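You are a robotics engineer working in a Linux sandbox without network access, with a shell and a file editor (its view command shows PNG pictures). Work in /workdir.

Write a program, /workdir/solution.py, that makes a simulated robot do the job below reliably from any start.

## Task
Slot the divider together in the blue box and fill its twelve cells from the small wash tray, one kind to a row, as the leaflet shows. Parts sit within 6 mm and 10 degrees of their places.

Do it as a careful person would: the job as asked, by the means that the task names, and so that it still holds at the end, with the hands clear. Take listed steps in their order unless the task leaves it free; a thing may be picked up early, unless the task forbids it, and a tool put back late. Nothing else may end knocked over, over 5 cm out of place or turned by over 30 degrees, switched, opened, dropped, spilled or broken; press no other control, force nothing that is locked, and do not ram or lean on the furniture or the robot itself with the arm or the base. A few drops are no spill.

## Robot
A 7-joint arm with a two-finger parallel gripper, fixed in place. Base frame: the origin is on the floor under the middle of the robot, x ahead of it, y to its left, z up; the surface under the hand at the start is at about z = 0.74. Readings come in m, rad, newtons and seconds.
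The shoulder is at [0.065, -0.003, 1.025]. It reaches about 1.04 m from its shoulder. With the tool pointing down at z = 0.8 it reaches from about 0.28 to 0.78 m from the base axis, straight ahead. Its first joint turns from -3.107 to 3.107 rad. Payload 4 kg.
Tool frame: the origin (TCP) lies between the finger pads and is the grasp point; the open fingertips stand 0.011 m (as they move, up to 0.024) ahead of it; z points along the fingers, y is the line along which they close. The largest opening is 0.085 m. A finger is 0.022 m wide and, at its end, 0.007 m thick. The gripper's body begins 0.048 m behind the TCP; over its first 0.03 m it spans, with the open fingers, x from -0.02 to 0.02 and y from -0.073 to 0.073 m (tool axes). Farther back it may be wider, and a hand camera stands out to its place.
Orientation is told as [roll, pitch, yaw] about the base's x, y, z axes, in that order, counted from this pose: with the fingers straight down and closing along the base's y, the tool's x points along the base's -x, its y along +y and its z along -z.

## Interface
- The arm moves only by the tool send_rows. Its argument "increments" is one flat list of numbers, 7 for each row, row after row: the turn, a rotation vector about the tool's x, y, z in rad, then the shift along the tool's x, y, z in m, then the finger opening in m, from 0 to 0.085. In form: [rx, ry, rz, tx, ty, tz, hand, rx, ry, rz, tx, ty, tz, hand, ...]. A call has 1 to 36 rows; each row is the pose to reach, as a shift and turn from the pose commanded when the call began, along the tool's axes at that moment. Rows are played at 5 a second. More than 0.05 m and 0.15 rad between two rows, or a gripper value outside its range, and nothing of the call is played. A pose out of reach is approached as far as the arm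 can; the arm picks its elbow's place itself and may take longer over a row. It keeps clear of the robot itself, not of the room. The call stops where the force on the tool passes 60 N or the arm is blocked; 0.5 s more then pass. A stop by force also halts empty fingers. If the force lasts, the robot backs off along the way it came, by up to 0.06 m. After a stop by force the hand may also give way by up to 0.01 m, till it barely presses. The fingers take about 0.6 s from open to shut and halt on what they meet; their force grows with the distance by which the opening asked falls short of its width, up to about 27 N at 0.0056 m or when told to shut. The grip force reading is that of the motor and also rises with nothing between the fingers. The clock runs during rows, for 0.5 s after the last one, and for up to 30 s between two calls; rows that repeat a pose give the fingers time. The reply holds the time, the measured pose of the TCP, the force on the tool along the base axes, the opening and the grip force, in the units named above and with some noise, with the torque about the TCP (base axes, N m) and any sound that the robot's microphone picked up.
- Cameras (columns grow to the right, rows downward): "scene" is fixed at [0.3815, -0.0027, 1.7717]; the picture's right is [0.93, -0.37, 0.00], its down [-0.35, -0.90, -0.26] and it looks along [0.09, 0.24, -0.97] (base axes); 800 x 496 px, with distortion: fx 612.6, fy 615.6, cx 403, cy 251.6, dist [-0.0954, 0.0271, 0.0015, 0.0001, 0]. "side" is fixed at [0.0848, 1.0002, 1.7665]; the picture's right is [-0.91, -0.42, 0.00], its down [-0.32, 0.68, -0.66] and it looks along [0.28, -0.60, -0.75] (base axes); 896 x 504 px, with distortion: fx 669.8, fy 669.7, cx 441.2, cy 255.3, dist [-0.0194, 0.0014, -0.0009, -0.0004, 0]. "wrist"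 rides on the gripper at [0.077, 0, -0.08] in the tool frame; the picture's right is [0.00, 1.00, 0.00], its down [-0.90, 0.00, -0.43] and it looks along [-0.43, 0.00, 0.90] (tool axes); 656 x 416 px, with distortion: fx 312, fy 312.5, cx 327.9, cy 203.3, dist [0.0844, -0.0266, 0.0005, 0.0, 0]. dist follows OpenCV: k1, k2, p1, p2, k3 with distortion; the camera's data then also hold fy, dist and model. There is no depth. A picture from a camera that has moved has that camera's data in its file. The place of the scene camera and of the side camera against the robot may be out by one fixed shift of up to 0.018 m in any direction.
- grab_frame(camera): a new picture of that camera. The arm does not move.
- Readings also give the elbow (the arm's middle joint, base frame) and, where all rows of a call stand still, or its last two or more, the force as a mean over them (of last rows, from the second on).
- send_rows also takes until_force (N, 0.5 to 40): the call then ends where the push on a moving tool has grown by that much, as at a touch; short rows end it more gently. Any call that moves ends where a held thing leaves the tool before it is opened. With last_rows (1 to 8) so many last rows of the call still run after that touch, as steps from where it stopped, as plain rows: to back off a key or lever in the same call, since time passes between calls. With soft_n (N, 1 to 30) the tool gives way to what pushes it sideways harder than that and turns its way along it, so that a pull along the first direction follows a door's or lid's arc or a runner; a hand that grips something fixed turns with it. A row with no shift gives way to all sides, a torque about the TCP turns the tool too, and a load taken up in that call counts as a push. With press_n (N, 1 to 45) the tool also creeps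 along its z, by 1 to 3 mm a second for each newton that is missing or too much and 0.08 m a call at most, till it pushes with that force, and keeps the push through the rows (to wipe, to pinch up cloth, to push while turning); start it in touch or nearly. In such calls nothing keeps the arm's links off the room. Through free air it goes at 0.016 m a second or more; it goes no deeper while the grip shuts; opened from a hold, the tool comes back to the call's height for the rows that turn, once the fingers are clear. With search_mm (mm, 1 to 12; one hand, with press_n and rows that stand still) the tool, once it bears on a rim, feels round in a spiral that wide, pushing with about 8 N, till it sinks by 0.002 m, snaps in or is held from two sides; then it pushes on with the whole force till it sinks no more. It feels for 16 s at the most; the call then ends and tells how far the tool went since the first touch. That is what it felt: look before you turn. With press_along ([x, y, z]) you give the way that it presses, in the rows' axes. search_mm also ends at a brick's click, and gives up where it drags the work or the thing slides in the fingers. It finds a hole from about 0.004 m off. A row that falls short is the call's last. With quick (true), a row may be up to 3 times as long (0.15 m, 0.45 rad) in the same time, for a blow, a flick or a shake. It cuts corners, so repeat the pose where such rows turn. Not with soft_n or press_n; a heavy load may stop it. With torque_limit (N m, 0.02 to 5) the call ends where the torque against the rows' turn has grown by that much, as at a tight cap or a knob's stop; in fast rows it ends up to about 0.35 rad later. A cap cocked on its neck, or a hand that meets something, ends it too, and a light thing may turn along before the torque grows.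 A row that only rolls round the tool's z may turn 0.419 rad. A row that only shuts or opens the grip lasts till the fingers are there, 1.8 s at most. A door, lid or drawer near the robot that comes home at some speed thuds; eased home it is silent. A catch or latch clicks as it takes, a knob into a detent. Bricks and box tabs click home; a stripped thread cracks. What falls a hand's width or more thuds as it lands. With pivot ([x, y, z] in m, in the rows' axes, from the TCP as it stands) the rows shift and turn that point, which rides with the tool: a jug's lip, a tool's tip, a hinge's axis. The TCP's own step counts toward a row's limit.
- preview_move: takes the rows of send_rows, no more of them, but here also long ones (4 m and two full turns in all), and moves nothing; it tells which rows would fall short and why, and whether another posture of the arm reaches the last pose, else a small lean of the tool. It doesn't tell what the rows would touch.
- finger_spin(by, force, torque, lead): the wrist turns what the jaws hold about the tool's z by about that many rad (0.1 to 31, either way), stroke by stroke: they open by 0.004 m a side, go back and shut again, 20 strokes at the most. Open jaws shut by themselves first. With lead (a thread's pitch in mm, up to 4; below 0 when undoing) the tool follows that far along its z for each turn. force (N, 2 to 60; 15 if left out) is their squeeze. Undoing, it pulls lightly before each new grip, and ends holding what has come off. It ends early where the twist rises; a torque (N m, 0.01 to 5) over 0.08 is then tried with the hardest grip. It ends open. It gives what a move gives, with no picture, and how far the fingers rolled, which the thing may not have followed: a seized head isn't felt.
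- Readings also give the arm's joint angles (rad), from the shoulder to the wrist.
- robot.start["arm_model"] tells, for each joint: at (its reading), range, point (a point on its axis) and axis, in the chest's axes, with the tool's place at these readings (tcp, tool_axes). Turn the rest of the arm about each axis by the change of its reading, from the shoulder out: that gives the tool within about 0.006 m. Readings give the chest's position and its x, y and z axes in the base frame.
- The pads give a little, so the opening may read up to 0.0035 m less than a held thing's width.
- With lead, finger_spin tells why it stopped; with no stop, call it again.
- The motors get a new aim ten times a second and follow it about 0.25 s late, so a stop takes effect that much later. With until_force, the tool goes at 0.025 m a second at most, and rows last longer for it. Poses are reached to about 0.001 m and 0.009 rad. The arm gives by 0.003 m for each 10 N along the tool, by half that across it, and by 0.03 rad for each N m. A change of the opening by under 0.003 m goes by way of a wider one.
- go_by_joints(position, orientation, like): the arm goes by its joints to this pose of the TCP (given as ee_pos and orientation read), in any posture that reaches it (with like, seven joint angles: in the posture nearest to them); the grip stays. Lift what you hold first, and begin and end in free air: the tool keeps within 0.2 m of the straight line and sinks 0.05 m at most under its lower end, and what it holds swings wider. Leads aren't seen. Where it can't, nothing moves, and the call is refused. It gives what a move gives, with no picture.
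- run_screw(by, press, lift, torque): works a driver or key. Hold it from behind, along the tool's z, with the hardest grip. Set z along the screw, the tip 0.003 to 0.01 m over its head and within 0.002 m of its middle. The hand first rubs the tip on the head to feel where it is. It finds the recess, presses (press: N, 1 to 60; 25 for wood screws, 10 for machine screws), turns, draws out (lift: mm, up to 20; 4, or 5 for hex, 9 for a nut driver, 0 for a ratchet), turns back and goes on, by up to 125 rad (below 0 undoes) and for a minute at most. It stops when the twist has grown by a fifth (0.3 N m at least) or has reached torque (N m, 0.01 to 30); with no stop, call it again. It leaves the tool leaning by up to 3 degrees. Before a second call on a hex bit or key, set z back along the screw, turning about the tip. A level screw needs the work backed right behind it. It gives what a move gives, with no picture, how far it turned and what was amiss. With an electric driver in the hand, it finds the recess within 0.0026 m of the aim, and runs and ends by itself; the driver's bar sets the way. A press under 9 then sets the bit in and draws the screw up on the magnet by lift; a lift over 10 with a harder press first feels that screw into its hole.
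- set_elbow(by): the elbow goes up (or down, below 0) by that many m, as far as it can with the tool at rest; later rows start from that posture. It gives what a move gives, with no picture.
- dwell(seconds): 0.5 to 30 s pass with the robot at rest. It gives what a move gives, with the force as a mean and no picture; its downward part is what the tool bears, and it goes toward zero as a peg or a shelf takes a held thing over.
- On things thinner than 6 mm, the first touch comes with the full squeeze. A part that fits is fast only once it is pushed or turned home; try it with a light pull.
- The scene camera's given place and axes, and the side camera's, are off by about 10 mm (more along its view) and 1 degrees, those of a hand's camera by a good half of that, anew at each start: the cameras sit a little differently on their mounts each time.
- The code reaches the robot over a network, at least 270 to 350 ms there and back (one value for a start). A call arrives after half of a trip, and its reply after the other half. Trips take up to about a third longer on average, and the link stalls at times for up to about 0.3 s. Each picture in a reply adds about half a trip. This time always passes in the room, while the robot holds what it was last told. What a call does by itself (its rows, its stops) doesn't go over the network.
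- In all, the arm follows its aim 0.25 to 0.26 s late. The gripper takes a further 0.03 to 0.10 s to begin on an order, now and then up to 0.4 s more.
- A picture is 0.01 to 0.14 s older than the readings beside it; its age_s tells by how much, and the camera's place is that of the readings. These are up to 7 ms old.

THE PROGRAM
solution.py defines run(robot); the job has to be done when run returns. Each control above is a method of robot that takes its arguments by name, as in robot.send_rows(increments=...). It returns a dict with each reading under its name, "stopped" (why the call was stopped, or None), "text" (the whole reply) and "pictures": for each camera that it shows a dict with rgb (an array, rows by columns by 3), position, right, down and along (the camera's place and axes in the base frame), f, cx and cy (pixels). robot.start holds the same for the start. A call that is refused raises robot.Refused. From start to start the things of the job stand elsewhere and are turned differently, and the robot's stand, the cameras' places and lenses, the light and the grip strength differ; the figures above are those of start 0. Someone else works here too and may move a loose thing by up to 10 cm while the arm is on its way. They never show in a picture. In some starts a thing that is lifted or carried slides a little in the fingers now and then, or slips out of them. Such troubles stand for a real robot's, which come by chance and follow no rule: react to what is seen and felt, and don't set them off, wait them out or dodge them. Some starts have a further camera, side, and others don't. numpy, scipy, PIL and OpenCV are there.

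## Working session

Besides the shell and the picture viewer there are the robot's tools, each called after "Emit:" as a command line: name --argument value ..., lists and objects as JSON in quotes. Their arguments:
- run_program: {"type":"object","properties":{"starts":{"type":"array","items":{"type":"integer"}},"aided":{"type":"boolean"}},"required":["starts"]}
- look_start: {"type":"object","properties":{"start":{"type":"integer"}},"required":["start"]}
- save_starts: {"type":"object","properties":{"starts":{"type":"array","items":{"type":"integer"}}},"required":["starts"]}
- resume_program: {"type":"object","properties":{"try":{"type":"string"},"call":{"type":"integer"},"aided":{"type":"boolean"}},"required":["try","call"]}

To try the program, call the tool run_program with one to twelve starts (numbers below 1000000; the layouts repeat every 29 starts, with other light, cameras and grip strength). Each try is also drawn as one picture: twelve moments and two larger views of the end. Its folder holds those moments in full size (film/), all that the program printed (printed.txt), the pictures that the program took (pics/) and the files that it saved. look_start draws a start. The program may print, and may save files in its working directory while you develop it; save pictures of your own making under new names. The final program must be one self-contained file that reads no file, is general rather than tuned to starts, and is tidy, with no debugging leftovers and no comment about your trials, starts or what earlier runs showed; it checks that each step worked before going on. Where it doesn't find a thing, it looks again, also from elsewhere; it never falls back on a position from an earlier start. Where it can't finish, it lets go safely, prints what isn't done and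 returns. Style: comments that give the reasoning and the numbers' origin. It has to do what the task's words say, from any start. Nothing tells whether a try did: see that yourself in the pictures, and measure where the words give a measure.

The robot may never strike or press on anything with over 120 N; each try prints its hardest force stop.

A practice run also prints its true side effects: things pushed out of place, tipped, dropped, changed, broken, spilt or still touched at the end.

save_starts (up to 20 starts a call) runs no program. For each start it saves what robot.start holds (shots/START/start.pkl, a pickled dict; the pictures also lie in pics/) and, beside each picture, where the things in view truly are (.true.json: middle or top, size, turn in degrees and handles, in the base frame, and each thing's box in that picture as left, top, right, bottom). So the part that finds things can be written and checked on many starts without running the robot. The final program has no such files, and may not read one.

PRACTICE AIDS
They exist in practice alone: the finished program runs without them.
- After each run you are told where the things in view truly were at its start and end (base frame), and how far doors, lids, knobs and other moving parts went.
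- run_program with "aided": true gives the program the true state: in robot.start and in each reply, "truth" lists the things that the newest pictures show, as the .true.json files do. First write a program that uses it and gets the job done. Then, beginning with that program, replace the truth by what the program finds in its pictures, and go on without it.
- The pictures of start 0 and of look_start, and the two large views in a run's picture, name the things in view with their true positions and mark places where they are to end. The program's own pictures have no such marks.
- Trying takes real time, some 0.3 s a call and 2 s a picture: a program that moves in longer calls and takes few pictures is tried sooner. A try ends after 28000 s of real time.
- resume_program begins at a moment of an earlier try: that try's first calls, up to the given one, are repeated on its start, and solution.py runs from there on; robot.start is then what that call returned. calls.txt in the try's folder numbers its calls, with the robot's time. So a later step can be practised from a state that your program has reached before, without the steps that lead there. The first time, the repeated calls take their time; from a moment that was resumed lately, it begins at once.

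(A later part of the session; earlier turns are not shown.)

```bash
cd /workdir; cut -c1-260 runs/005_start0/out.txt | head -36; grep -h -E "RESULT|LOST|MOVED|depth left|no plan" runs/005_*/out.txt | cut -c1-200
```

```text
cal t 11.8 err [-0.87  1.21  0.58] [-0.43 -0.94  1.9 ] z 0.8835 F [-0.6 -0.1  1.4] [-0.04, -0.01, -0.02] w 0.0851 0.0 None 
cal t 15.9 err [ 0.18 -0.28 -0.39] [-2.52 -1.48  2.34] z 0.8603 F [-0.2  0.2  0. ] [0.0, -0.02, 0.01] w 0.0851 0.1 None 
cal t 19.9 err [ 0.41  0.6  -0.19] [ 3.1  -4.06 -4.7 ] z 0.9566 F [ 0.  -0.2  1.4] [0.02, -0.02, -0.03] w 0.0851 0.0 None 
fix [-3.13 -4.05  7.54 -3.09  3.63 -0.26] [471.23 243.83 740.  ] 16
== 1 {'name': 'long divider strip', 'centre': [0.379, 0.502, 0.771], 'size': [0.163, 0.003, 0.038], 'yaw': -63.0, 'tilt': 0, 'foot_top_z': [0.752, 0.79]}
above t 22.9 err [ 0.8  3.7 -0.9] [-1.8   1.33  1.56] z 0.8761 F [ 0.  -0.5  1.4] [0.01, 0.03, 0.02] w 0.0245 0.0 None 
fit [-0.08 -0.4   0.  ] 0.005749774320448437 0.990909090909091
near t 24.9 err [ 0.48  0.8  -1.6 ] [-1.8   1.33  1.46] z 0.8204 F [0.9 0.2 0. ] [-0.01, 0.01, 0.01] w 0.0245 0.0 None 
    settle [-0.48 -0.8   1.6 ] [ 1.8  -1.33 -1.46]
    settle [ 1.12  0.6  -0.9 ] [ 0.91 -1.78 -1.46]
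    settle [-0.78 -0.3  -0.5 ] [ 0.91 -1.78 -1.46]
down t 31.5 err [-0.96  0.09 -0.  ] [ 3.11  2.68 -2.17] z 0.7922 F [-0.1  0.6 -0.2] [0.01, -0.01, 0.01] w 0.0245 0.0 None 
shut t 33.1 err [-0.56  0.09  1.  ] [ 3.11  2.68 -2.17] z 0.7932 F [-0.5 -0.3 -0.6] [-0.03, -0.02, 0.0] w 0.0029 22.2 None {'mean force': [0.05, -0.14, -0.08]}
    shut in hand [-0.2 -0.4 21.2] tilt 0 yaw 0.4
lift t 35.7 err [ 0.84 -0.31 -0.4 ] [ 3.11  2.68 -2.17] z 0.8768 F [-0.5 -0.8 -0.4] [0.01, -0.01, 0.02] w 0.0029 22.2 None 
    lift in hand [-1.  -0.1 21.8] tilt 0 yaw 0.4
carry t 41.7 err [ 0.07  0.07 -0.8 ] [-0.23  2.82 -0.82] z 0.8672 F [ 0.   0.1 -0.6] [0.01, 0.01, 0.02] w 0.0029 22.1 None 
hover t 43.0 err [ 1.07  0.17 -1.1 ] [-0.23  2.82  1.18] z 0.8419 F [-0.4 -0.3  1.3] [-0.03, 0.01, 0.0] w 0.0029 22.4 None 
    hover in hand [-1.3 -0.2 20.9] tilt 0 yaw 0.3
box [ 0.19 -0.08  0.  ] 0.014513331839439602 0.9707112970711297
    settle [-0.89 -0.25  1.1 ] [ 0.23 -2.82 -0.92]
    settle [-0.49  0.45  0.  ] [ 0.23 -2.82 -0.92]
    settle [ 0.41  0.15 -1.1 ] [ 3.01  6.63 -0.93]
insert t 49.4 err [0. 0. 0.] [0. 0. 0.] z 0.8226 F [0.2 0.1 0.6] [-0.01, -0.03, -0.01] w 0.0029 22.1 stopped in row 4: the force on the tool changed by as much as was asked; the commanded pose now lies on the row's line, as far along as the tool got {'stopped 
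    depth left [-0.83 -0.12 39.6 ]
    in in hand [-0.7 -0.5 20.6] tilt 0 yaw 0.3
open t 51.4 err [-1.   0.4  1.1] [ 1.53 -1.29 -0.  ] z 0.8237 F [ 0.5 -0.3 -0.4] [0.01, -0.02, -0.04] w 0.0108 0.0 None {'mean force': [0.26, 0.05, -0.01]}
up t 53.4 err [-0.4 -0.8  1.7] [ 1.53 -1.29 -0.  ] z 0.9093 F [-0.1  0.   0.7] [0.0, -0.02, -0.02] w 0.0108 0.1 None 
RESULT 1 [-1.58  0.3  22.  ] 0.4 0 [0.746, 0.784] [0.471, 0.245, 0.763]
== 2 {'name': 'long divider strip', 'centre': [0.344, 0.484, 0.771], 'size': [0.163, 0.003, 0.038], 'yaw': -63.0, 'tilt': 0, 'foot_top_z': [0.752, 0.79]}
above t 59.4 err [-0.3  0.3  0.1] [ 0.9  -1.79 -8.44] z 0.8771 F [0.1 0.9 0.6] [-0.01, 0.03, 0.0] w 0.0238 0.3 None 
fit [-0.24 -0.23  0.  ] -0.021048086040538462 0.990990990990991
near t 61.4 err [-3.26  0.73  1.3 ] [ 4.49 -2.21 -2.08] z 0.8233 F [-0.1  0.  -0.2] [0.0, -0.04, -0.01] w 0.0238 0.0 None 
    settle [ 3.26 -0.73 -1.3 ] [-4.49  2.21  2.08]
    settle [-0.94 -0.03  0.  ] [ 2.69 -0.88  0.08]
    settle [-1.64  0.47  0.2 ] [ 2.69 -0.88  1.08]
    depth left [-0.83 -0.12 39.6 ]
RESULT 1 [-1.58  0.3  22.  ] 0.4 0 [0.746, 0.784] [0.471, 0.245, 0.763]
    depth left [ 0.58 -0.05  2.7 ]
RESULT 2 [ 0.85  0.57 22.  ] 0.2 0 [0.746, 0.784] [0.471, 0.244, 0.763]
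    depth left [ 0.86  0.65 41.8 ]
RESULT 3 [ 0.76  1.09 22.  ] 0.3 0 [0.746, 0.784] [0.47, 0.244, 0.763]
    depth left [ 0.64 -0.63  3.6 ]
RESULT 4 [-0.43  0.17 22.  ] 0.3 0 [0.746, 0.784] [0.471, 0.244, 0.763]
    depth left [-0.77 -0.77 40.  ]
RESULT 5 [-0.89 -0.47 22.  ] 0.7 0 [0.746, 0.784] [0.471, 0.243, 0.763]
    depth left [ 1.02  1.09 27.3 ]
RESULT 6 [ 0.91  2.45 35.  ] 5.5 17 [0.743, 0.813] [0.471, 0.243, 0.763]
    depth left [ 0.64 -1.13  4.5 ]
RESULT 7 [ 0.42 -1.18 33.  ] -1.6 0 [0.746, 0.806] [0.471, 0.243, 0.763]
no plan
    depth left [-0.18 -0.43  3.4 ]
RESULT 9 [ 0.35 -1.82 33.  ] 0.5 0 [0.746, 0.806] [0.471, 0.243, 0.763]
    depth left [ 0.75 -0.78  2.9 ]
RESULT 10 [ 1.06  0.26 32.  ] 0.0 0 [0.746, 0.804] [0.471, 0.243, 0.763]
    depth left [-0.29 -1.67  2.7 ]
RESULT 11 [-0.22 -1.75 32.  ] -4.6 0 [0.746, 0.804] [0.471, 0.243, 0.763]
    depth left [0.54 0.31 4.1 ]
RESULT 12 [ 0.96 -0.65 32.  ] -0.6 0 [0.746, 0.804] [0.471, 0.243, 0.763]
    depth left [-0.31  0.33  4.  ]
RESULT 13 [-0.97  1.73 32.  ] -1.7 0 [0.746, 0.804] [0.471, 0.243, 0.763]
no plan
    depth left [-0.69  0.17  3.4 ]
RESULT 15 [ 0.06  0.67 31.  ] 1.4 0 [0.746, 0.802] [0.471, 0.243, 0.763]
    depth left [-1.11  0.74  4.4 ]
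RESULT 1 [-1.04  0.81 22.  ] -0.3 0 [0.746, 0.784] [0.47, 0.444, 0.763]
    depth left [-0.02 -0.22 39.1 ]
RESULT 2 [-0.37 -0.13 22.  ] -0.6 0 [0.746, 0.784] [0.47, 0.445, 0.763]
    depth left [0.81 0.1  3.3 ]
RESULT 3 [ 0.39 -1.51 22.  ] -0.4 0 [0.746, 0.784] [0.469, 0.444, 0.763]
    depth left [ 0.09  0.29 41.3 ]
RESULT 4 [-0.77  0.04 22.  ] -0.4 0 [0.746, 0.784] [0.469, 0.444, 0.763]
    depth left [ 0.48  1.94 40.7 ]
RESULT 5 [ 0.28 -0.96 48.  ] -0.5 13 [0.759, 0.823] [0.469, 0.444, 0.763]
    depth left [-0.37  1.17 28.  ]
RESULT 6 [-6.78  0.46 35.  ] 0.5 16 [0.743, 0.813] [0.469, 0.444, 0.763]
BOX MOVED
    depth left [-1.78  1.43  3.1 ]
RESULT 7 [-1.14 -0.01 33.  ] 1.4 0 [0.746, 0.806] [0.469, 0.444, 0.763]
no plan
    depth left [-0.97  0.61 25.6 ]
RESULT 9 [-1.42  1.41 33.  ] 0.1 0 [0.746, 0.806] [0.469, 0.444, 0.763]
    depth left [-1.37 -2.17  4.2 ]
RESULT 10 [-1.82 -2.72 32.  ] 1.4 0 [0.746, 0.804] [0.469, 0.444, 0.763]
    depth left [-3.44  0.69  2.9 ]
RESULT 11 [-2.99 -1.87 32.  ] -0.6 0 [0.746, 0.804] [0.469, 0.444, 0.763]
    depth left [ 0.78  1.41 27.4 ]
RESULT 12 [ 1.11 -2.35 32.  ] -3.6 0 [0.746, 0.804] [0.469, 0.444, 0.763]
no plan
no plan
    depth left [0.84 0.35 4.5 ]
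RESULT 15 [ 0.25 -1.82 31.  ] 0.5 0 [0.746, 0.802] [0.469, 0.444, 0.763]
```

```bash
cd /workdir; ls; ls src runs; wc -l src/*
```

```text
_all.py
ba0.py
ba1.py
ba4.pkl
dev.py
fix4.pkl
lib0.py
mont.py
obs.pkl
pics
runs
shots
solution.py
src
start0
t1.py
t2.py
t3.py
t4.py
t5.py
t6.py
t7.py
t8.py
v
runs:
003_start0
004_start1
004_start25
004_start3
004_start8
005_start0
005_start2

src:
a_geom.py
b_arm.py
c_move.py
d_edges.py
e_things.py
x_collect.py
x_proto.py
   75 src/a_geom.py
   54 src/b_arm.py
  136 src/c_move.py
   68 src/d_edges.py
  134 src/e_things.py
   51 src/x_collect.py
   89 src/x_proto.py
  607 total
```

```bash
cd /workdir; cat src/a_geom.py src/b_arm.py src/c_move.py
```

```text
import itertools

import cv2
import numpy as np
from scipy import ndimage
from scipy.optimize import least_squares
from scipy.spatial.transform import Rotation

UP = np.array([0.0, 0.0, 1.0])
FINGERS_DOWN = np.diag([-1.0, 1.0, -1.0])
DEG = np.pi / 180


def turn(vector):
    return Rotation.from_rotvec(vector).as_matrix()


def turn_vector(matrix):
    return Rotation.from_matrix(matrix).as_rotvec()


def about_z(angle):
    c, s = np.cos(angle), np.sin(angle)
    return np.array([[c, -s, 0.0], [s, c, 0.0], [0.0, 0.0, 1.0]])


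def heading(angle):
    return np.array([np.cos(angle), np.sin(angle), 0.0])


def unit(v):
    return v / np.linalg.norm(v, axis=-1, keepdims=True)


def wrap(angle, period=2 * np.pi):
    return (angle + period / 2) % period - period / 2


class View:
    def __init__(self, picture, fix=np.zeros(6)):
        self.rgb = np.ascontiguousarray(picture["rgb"])
        self.height, self.width = self.rgb.shape[:2]
        self.focal = np.array([picture["f"], picture.get("fy", picture["f"])])
        self.centre = np.array([picture["cx"], picture["cy"]])
        self.dist = np.array(picture.get("dist", np.zeros(5)), float)
        self.p0 = np.array(picture["position"], float)
        u, _, vt = np.linalg.svd(np.c_[picture["right"], picture["down"], picture["along"]])
        self.R0 = u @ vt
        self.correct(fix)

    def correct(self, fix):
        self.p = self.p0 + self.R0 @ fix[:3]
        self.R = self.R0 @ turn(fix[3:6])
        return self

    def project(self, points):
        q = (np.asarray(points) - self.p) @ self.R
        depth = np.maximum(q[..., 2], 1e-3)
        x, y = np.clip(q[..., 0] / depth, -1.5, 1.5), np.clip(q[..., 1] / depth, -1.2, 1.2)
        k1, k2, p1, p2, k3 = self.dist
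        r2 = x * x + y * y
        gain = 1 + r2 * (k1 + r2 * (k2 + r2 * k3))
        u = x * gain + 2 * p1 * x * y + p2 * (r2 + 2 * x * x)
        v = y * gain + 2 * p2 * x * y + p1 * (r2 + 2 * y * y)
        return np.stack([u, v], -1) * self.focal + self.centre

    def rays(self, pixels):
        pixels = np.asarray(pixels, float)
        flat = ((pixels - self.centre) / self.focal).reshape(-1, 1, 2)
        n = cv2.undistortPointsIter(flat, np.eye(3), self.dist, None, None, (3, 20, 1e-9))[:, 0]
        return (unit(np.c_[n, np.ones(len(n))]) @ self.R.T).reshape(*pixels.shape[:-1], 3)

    def on_level(self, pixels, z):
        rays = self.rays(pixels)
        return self.p + rays * ((z - self.p[2]) / np.minimum(rays[..., 2:], -1e-3))


BENCH_Z = 0.74
SHOULDER = np.array([0.06, 0.0, 1.025])
UPPER_ARM, FOREARM, HAND_LENGTH = 0.4208, 0.3143, 0.3095
CAMERA_AT = np.array([0.077, 0.0, -0.08])
CAMERA_ALONG = np.array([-0.43, 0.0, 0.903])


def tool_axes(yaw, tilt=(0.0, 0.0, 0.0)):
    return turn(tilt) @ about_z(yaw) @ FINGERS_DOWN


def posture(p, R):
    wrist = p - HAND_LENGTH * R[:, 2] - SHOULDER
    span = np.linalg.norm(wrist)
    d = np.clip(span, 0.12, UPPER_ARM + FOREARM - 1e-4)
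    q1 = np.arctan2(wrist[1], wrist[0])
    q4 = np.pi - np.arccos((UPPER_ARM**2 + FOREARM**2 - d * d) / (2 * UPPER_ARM * FOREARM))
    q2 = np.arccos(wrist[2] / span) - np.arccos((UPPER_ARM**2 + d * d - FOREARM**2) / (2 * UPPER_ARM * d))
    c, s = np.cos(q2 + q4), np.sin(q2 + q4)
    M = (about_z(q1) @ np.array([[c, 0, s], [0, 1, 0], [-s, 0, c]])).T @ R
    q5 = -np.arctan2(M[1, 2], M[0, 2])
    q6 = np.arccos(np.clip(M[2, 2], -1, 1))
    q7 = wrap(np.pi - np.arctan2(M[2, 1], -M[2, 0]))
    return np.array([q1, q2, 0.0, q4, q5, q6, q7]), span


def chroma(view):
    f = np.log(view.rgb.astype(np.float32) + 10)
    return f[..., 0] - f[..., 1], f[..., 2] - f[..., 1]


def find_bench(views):
    points = []
    for view in views:
        a, b = (cv2.blur(c, (3, 3)) for c in chroma(view))
        mask = ((a < -0.13) & (a > -0.55) & (abs(b) < 0.15) & (a + b < -0.17)).astype(np.uint8)
        mask = cv2.morphologyEx(mask, cv2.MORPH_OPEN, np.ones((5, 5)))
        n, labels, stats, _ = cv2.connectedComponentsWithStats(mask)
        big = (stats[:, 4] > 600) & (np.arange(n) > 0)
        rows, cols = np.nonzero(big[labels][::2, ::2])
        if len(rows):
            points.append(view.on_level(np.c_[cols, rows] * 2.0, BENCH_Z))
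    points = np.vstack(points)
    points = points[np.hypot(points[:, 0], points[:, 1]) < 1.3]
    hull = cv2.convexHull(points[:, :2].astype(np.float32))[:, 0]
    middle = np.arctan2(*points.mean(0)[1::-1])
    angles = middle + np.arange(-90, 90, 0.25) * DEG
    depth = np.ptp(hull @ np.array([np.cos(angles), np.sin(angles)]), axis=0)
    yaw = angles[depth.argmin()] - np.pi / 2
    local = points @ about_z(yaw)
    corner = about_z(yaw) @ [np.percentile(local[:, 0], 99.8), np.percentile(local[:, 1], 0.3), BENCH_Z]
    return corner, yaw, depth.min()


class Trouble(Exception):
    pass


class Solid:
    def __init__(self, p, R, half, is_round=False):
        self.p, self.R, self.half, self.is_round = np.asarray(p, float), R, np.asarray(half, float), is_round

    def distance(self, points):
        q = abs((points - self.p) @ self.R)
        if self.is_round:
            q = np.stack([np.hypot(q[..., 0], q[..., 1]), q[..., 2]], -1) - self.half[1:]
        else:
            q = q - self.half
        return np.linalg.norm(np.maximum(q, 0), axis=-1) + np.minimum(q.max(-1), 0)


def tip_ahead(opening):
    return 0.024 - 0.94 * (0.057 - np.sqrt(0.057**2 - (opening / 2 - 0.005) ** 2))


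def shell(low, high, step=0.012):
    axes = [np.linspace(a, b, int(np.ceil((b - a) / step)) + 1) for a, b in zip(low, high)]
    grid = np.array(list(itertools.product(*axes)))
    return grid[(np.isclose(grid, low) | np.isclose(grid, high)).any(1)]


HAND_BODY = np.vstack([
    shell([-0.02, -0.07, -0.10], [0.02, 0.07, -0.048]),
    shell([-0.04, -0.04, -0.15], [0.04, 0.04, -0.078], 0.02),
    shell([-0.07, -0.027, -0.128], [-0.04, 0.027, -0.075], 0.018),
    shell([0.058, -0.022, -0.12], [0.105, 0.022, -0.07], 0.016),
    shell([0.04, -0.047, -0.19], [0.092, 0.047, -0.138], 0.026)])


def finger_points(opening):
    back = np.r_[0:0.04:0.005, 0.04:0.071:0.01]
    thick = np.interp(back, [0, 0.02, 0.037, 0.05, 0.07], [0.007, 0.009, 0.016, 0.03, 0.045])
    wide = np.where(back < 0.045, 0.011, 0.02)
    z = tip_ahead(opening) - back
    return np.vstack([np.c_[wide * x, side * np.minimum(opening / 2 + thick * y, 0.073), z]
                      for side in (-1, 1) for x in (-1, -0.33, 0.33, 1) for y in (0, 1)])


def gap_to(solids, points, radius=0.0):
    middle = points.mean(0)
    spread = np.linalg.norm(points - middle, axis=1).max()
    gaps = [s.distance(points).min() for s in solids if s.distance(middle) < spread + radius + 0.05]
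    return min(gaps + [radius + 0.05]) - radius


def arm_points(p, R):
    q, _ = posture(p, R)
    elbow = SHOULDER + UPPER_ARM * (np.sin(q[1]) * heading(q[0]) + np.cos(q[1]) * UP)
    wrist = p - HAND_LENGTH * R[:, 2]
    return np.vstack([np.linspace(p - 0.17 * R[:, 2], wrist, 4), np.linspace(wrist, elbow, 7)])


def body_gap(solids, p, R):
    return min(gap_to(solids, HAND_BODY @ R.T + p), gap_to(solids, arm_points(p, R), 0.06))


def finger_gap(solids, p, R, opening):
    return gap_to(solids, finger_points(opening) @ R.T + p)


def reachable(p, R, slack=0.0):
    q, span = posture(p, R)
    return (span < 0.722 + 0.03 * slack and q[3] < 2.42 + 0.3 * slack and abs(q[4]) < 2.0 + slack
            and 0.3 - slack / 2 < q[5] < 1.9 + slack / 2 and abs(q[6]) < 2.4 + slack)


def yaw_and_tilt(R):
    axis = np.cross(-UP, R[:, 2])
    size = np.linalg.norm(axis)
    tilt = axis * np.arctan2(size, -R[2, 2]) / max(size, 1e-12)
    flat = turn(-tilt) @ R @ FINGERS_DOWN
    return np.arctan2(flat[1, 0], flat[0, 0]), tilt


def between(start, end, step=0.04, swing=0.13):
    (p0, R0), (p1, R1) = start, end
    (yaw0, tilt0), (yaw1, tilt1) = yaw_and_tilt(R0), yaw_and_tilt(R1)
    bearing0, bearing1 = (np.arctan2(p[1], p[0] - SHOULDER[0]) - np.pi for p in (p0, p1))
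    by = wrap(yaw1 - bearing1) + bearing1 - wrap(yaw0 - bearing0) - bearing0
    if abs(wrap(by)) < 0.05:
        by = wrap(by)
    n = int(max(np.linalg.norm(p1 - p0) / step, (abs(by) + np.linalg.norm(tilt1 - tilt0)) / swing)) + 1
    return [(p0 + (p1 - p0) * t, tool_axes(yaw0 + by * t, tilt0 + (tilt1 - tilt0) * t))
            for t in np.arange(1, n + 1) / n]


class Arm:
    def __init__(self, robot):
        self.robot = robot
        self.note(robot.start)
        self.aim = (self.p, self.R)
        self.opening = float(np.clip(self.width, 0, 0.085))

    def note(self, reply):
        self.reply = reply
        self.p = np.array(reply["ee_pos"], float)
        self.R = Rotation.from_euler("xyz", reply["orientation"]).as_matrix() @ FINGERS_DOWN
        self.width = reply["gripper_width"]
        self.force = np.array(reply["ft_force"], float)
        self.joints = np.array(reply["joint angles"], float)

    def play(self, poses, opening=None, **options):
        if opening is not None:
            self.opening = float(opening)
        for first in range(0, len(poses), 36):
            chunk = poses[first:first + 36]
            p0, R0 = self.aim
            rows = [[*turn_vector(R0.T @ R), *((p - p0) @ R0), self.opening] for p, R in chunk]
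            self.note(self.robot.send_rows(increments=np.ravel(rows).tolist(), **options))
            self.aim = chunk[-1]
            if self.reply["stopped"]:
                self.aim = (self.p, self.R)
                return self.reply["stopped"]
        return None

    def by_joints(self, p, R):
        angles = Rotation.from_matrix(R @ FINGERS_DOWN).as_euler("xyz")
        self.note(self.robot.go_by_joints(position=p.tolist(), orientation=angles.tolist(),
                                          like=posture(p, R)[0].tolist()))
        self.aim = (p, R)


def eye_pose(target, distance, direction, yaw):
    R = tool_axes(yaw)
    along = unit(R @ CAMERA_ALONG)
    axis = np.cross(along, direction)
    R = turn(axis * np.arctan2(np.linalg.norm(axis), along @ direction) / max(np.linalg.norm(axis), 1e-9)) @ R
    return target - distance * direction - R @ CAMERA_AT, R
```

```bash
cd /workdir; cat src/d_edges.py src/e_things.py
```

```text
BOX_HALF = np.array([0.0855, 0.0645])
BOX_HEIGHT = 0.046


def ramp(values, low, high):
    return np.clip((values - low) / (high - low), 0, 1)


def sample(image, pixels):
    flat = np.asarray(pixels, np.float32).reshape(len(pixels), -1, 2)
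    values = cv2.remap(image, flat, None, cv2.INTER_LINEAR, borderMode=cv2.BORDER_CONSTANT)
    return values.reshape(np.shape(pixels)[:-1] + image.shape[2:])


def fill_hull(image, pixels, value):
    hull = cv2.convexHull(np.round(np.reshape(pixels, (-1, 2)) * 16).astype(np.int32))
    cv2.fillConvexPoly(image, hull, value, cv2.LINE_8, 4)


CAMERA_AXES = np.array([[0.0, -0.9028, -0.4301], [1.0, 0.0, 0.0], [0.0, -0.4301, 0.9028]])


def tool_of(view):
    R = view.R0 @ CAMERA_AXES.T
    return view.p0 - R @ CAMERA_AT, R


def mask_hand(view, opening, margin=3):
    p, R = tool_of(view)
    hand = np.zeros((view.height, view.width), np.uint8)
    for finger in view.project(finger_points(opening) @ R.T + p).reshape(2, 8, -1, 2):
        for k in range(finger.shape[1] - 1):
            fill_hull(hand, finger[:, k:k + 2], 1)
    view.clear = 1 - cv2.dilate(hand, np.ones((2 * margin + 1,) * 2)).astype(np.float32)


def find_edges(view, inside, pixels, normal, reach, least=4.0):
    steps = np.arange(-reach - 3, reach + 3.1, 0.5)
    grid = pixels[:, None] + steps[:, None] * normal[:, None]
    fall = -2 * ndimage.gaussian_filter1d(sample(inside, grid), 2.0, axis=1, order=1, mode="nearest")
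    clear = ndimage.minimum_filter1d(sample(view.clear, grid), 9, axis=1) > 0.99
    rows, best = np.arange(len(pixels)), fall[:, 6:-6].argmax(1) + 6
    before, peak, after = (fall[rows, best + k] for k in (-1, 0, 1))
    offset = steps[best] + 0.25 * (after - before) / np.maximum(2 * peak - before - after, 1e-6)
    found = (peak > least) & (peak >= np.maximum(before, after)) & clear[rows, best] & clear[:, len(steps) // 2]
    return found, pixels + offset[:, None] * normal


def blueness(view):
    a, b = chroma(view)
    return np.clip(b, 0.0, 0.6) + np.clip(-a - 0.3, 0, 0.4) * (b > 0)


def spot_box(view):
    mask = cv2.morphologyEx((blueness(view) > 0.4).astype(np.uint8), cv2.MORPH_OPEN, np.ones((3, 3)))
    found = []
    for contour in cv2.findContours(mask, cv2.RETR_EXTERNAL, cv2.CHAIN_APPROX_NONE)[0]:
        if len(contour) > 100:
            flat = view.on_level(contour[:, 0], BENCH_Z + BOX_HEIGHT)[:, :2].astype(np.float32)
            centre, size, angle = cv2.minAreaRect(flat)
            misfit = np.abs(np.sort(size)[::-1] - 2 * BOX_HALF - 0.004).max()
            if misfit < 0.018 and cv2.contourArea(flat) > 0.85 * size[0] * size[1]:
                found.append((misfit, [*centre, (angle + 90 * (size[0] < size[1])) * DEG]))
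    return np.array(min(found)[1]) if found else None


TINTS = {"blue": (-0.5, -0.5, 1.0), "brass": (0.8, 0.2, -1.0), "red": (1.0, -1.0, 0.0),
         "green": (-1.0, 1.0, 0.0), "white": (1.0, -0.5, 0.0)}


def tint(view, colour):
    return view.rgb.astype(np.float32) @ np.array(TINTS[colour], np.float32)


def prism(radius, low, high, sides=24):
    angles = (np.arange(sides) + 0.5) * 2 * np.pi / sides
    return np.array([[radius * np.cos(a), radius * np.sin(a), z] for z in (low, high) for a in angles])


def block(half_x, half_y, low, high):
    return np.array(list(itertools.product((-half_x, half_x), (-half_y, half_y), (low, high))))


HEX_RADIUS = 0.0173
PROFILES = {
    "hose tail": [(0.012, 0.001, 0.014, "brass"), (HEX_RADIUS, 0.014, 0.024, "brass"), (0.008, 0.024, 0.060, "brass")],
    "red nipple": [(0.012, 0.001, 0.014, "brass"), (HEX_RADIUS, 0.014, 0.024, "brass"), (0.0095, 0.024, 0.04, "brass"), (0.0115, 0.04, 0.058, "red")],
    "green coupling": [(0.012, 0.001, 0.014, "brass"), (HEX_RADIUS, 0.014, 0.024, "brass"), (0.0105, 0.024, 0.049, "brass"), (0.011, 0.053, 0.056, "green")]}
STRIP_HALF = {"long strip": 0.0815, "short strip": 0.0605}
STRIP_HEIGHT, STRIP_THICK = 0.038, 0.003
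SHAPES = {kind: [(prism(r, low, high, 6 if r == HEX_RADIUS else 24), colour) for r, low, high, colour in profile]
          for kind, profile in PROFILES.items()}
SHAPES.update({kind: [(np.vstack([block(half, STRIP_THICK / 2, 0.002, STRIP_HEIGHT - 0.002),
                                  block(half - 0.002, STRIP_THICK / 2, 0, STRIP_HEIGHT)]), "brass")]
               for kind, half in STRIP_HALF.items()})
SHAPES["box"] = [(block(*BOX_HALF, 0.002, BOX_HEIGHT), "blue")]


class Thing:
    def __init__(self, kind, p, R):
        self.kind, self.p, self.R = kind, np.array(p, float), R

    def at(self, local):
        return np.asarray(local) @ self.R.T + self.p

    def local(self, points):
        return (points - self.p) @ self.R

    def moved(self, x):
        middle = self.at([0, 0, 0.025])
        return Thing(self.kind, middle + x[:3] + turn(x[3:6]) @ (self.p - middle), turn(x[3:6]) @ self.R)

    @property
    def yaw(self):
        return np.arctan2(self.R[1, 0], self.R[0, 0])

    @property
    def lean(self):
        return np.arccos(np.clip(self.R[2, 2], -1, 1))


def hull_sides(pixels):
    order = cv2.convexHull(pixels.astype(np.float32), returnPoints=False)[:, 0]
    side = np.roll(pixels[order], -1, axis=0) - pixels[order]
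    return order, np.linalg.norm(side, axis=1), unit(np.c_[side[:, 1], -side[:, 0]] + 1e-12)


def outline(view, thing, spacing=2.5):
    pieces = []
    for corners, colour in SHAPES[thing.kind]:
        pixels = view.project(thing.at(corners))
        order, length, normal = hull_sides(pixels)
        depth = np.linalg.norm(thing.at(corners.mean(0)) - view.p)
        pieces.append((corners[order], pixels[order], length, normal, colour, depth))
    for piece in pieces:
        corners, _, length, normal, colour, depth = piece
        run = np.r_[0, np.cumsum(length)]
        where = np.interp(np.arange(0, run[-1], max(spacing, run[-1] / 300)), run, np.arange(len(run)))
        side, share = where.astype(int), (where % 1)[:, None]
        points = corners[side] * (1 - share) + np.roll(corners, -1, axis=0)[side] * share
        pixels = view.project(thing.at(points))
        free = np.ones(len(points), bool)
        for other in pieces:
            if other is not piece and (colour == "brass" or other[5] < depth):
                free &= np.einsum("nkc,kc->nk", pixels[:, None] - other[1], other[3]).max(1) > 1.5
        if free.any():
            yield points[free], pixels[free], normal[side][free], colour


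def match_outline(view, thing, reach):
    matches = []
    for points, pixels, normal, colour in outline(view, thing):
        found, edge = find_edges(view, tint(view, colour), pixels, normal, reach)
        if thing.kind == "box" and reach < 8:
            found &= points[:, 2] > BOX_HEIGHT - 1e-4
        matches.append(np.c_[points, edge, normal][found])
    return np.vstack(matches) if matches else np.zeros((0, 7))


def misses(view, thing, match):
    return np.sum((view.project(thing.at(match[:, :3])) - match[:, 3:5]) * match[:, 5:], 1)


def refine(thing, views, freedom, reaches=(8, 4, 3)):
    """freedom: rows of one-sigma moves"""
    x = np.zeros(len(freedom))
    for reach in reaches:
        matches = [match_outline(view, thing.moved(x @ freedom), reach) for view in views]
        scale = reach / 6

        def residuals(x):
            trial = thing.moved(x @ freedom)
            miss = np.concatenate([misses(v, trial, m) for v, m in zip(views, matches)])
            return np.r_[scale * np.sign(miss) * np.sqrt(np.log1p((miss / scale) ** 2)), 0.5 * x]
        x = least_squares(residuals, x, ftol=1e-4, max_nfev=15).x
    return thing.moved(x @ freedom)


def agreement(thing, views):
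    good = sum(np.sum(abs(misses(v, thing, match_outline(v, thing, 3))) < 1.2) for v in views)
    seen = sum(np.sum(sample(v.clear, pixels) > 0.99) for v in views for _, pixels, _, _ in outline(v, thing))
    return good / max(seen, 20)


def freedom(shift, rise, yaw, lean=0.0):
    spread = np.array([shift, shift, rise, lean, lean, yaw])
    return np.diag(spread)[spread > 0]


def calibrate(box, views):
    x = np.zeros(9)
    free = freedom(0.01, 0, 0.01)
    for reach in (20, 10, 4, 3):
        matches = [match_outline(v.correct(x[3:] * 0.01), box.moved(x[:3] @ free), reach) for v in views]

        def residuals(x):
            trial = box.moved(x[:3] @ free)
            return np.concatenate([misses(v.correct(x[3:] * 0.01), trial, m) for v, m in zip(views, matches)])
        x = least_squares(residuals, x, loss="cauchy", f_scale=reach / 8, ftol=1e-5).x
    return box.moved(x[:3] @ free), x[3:] * 0.01
```

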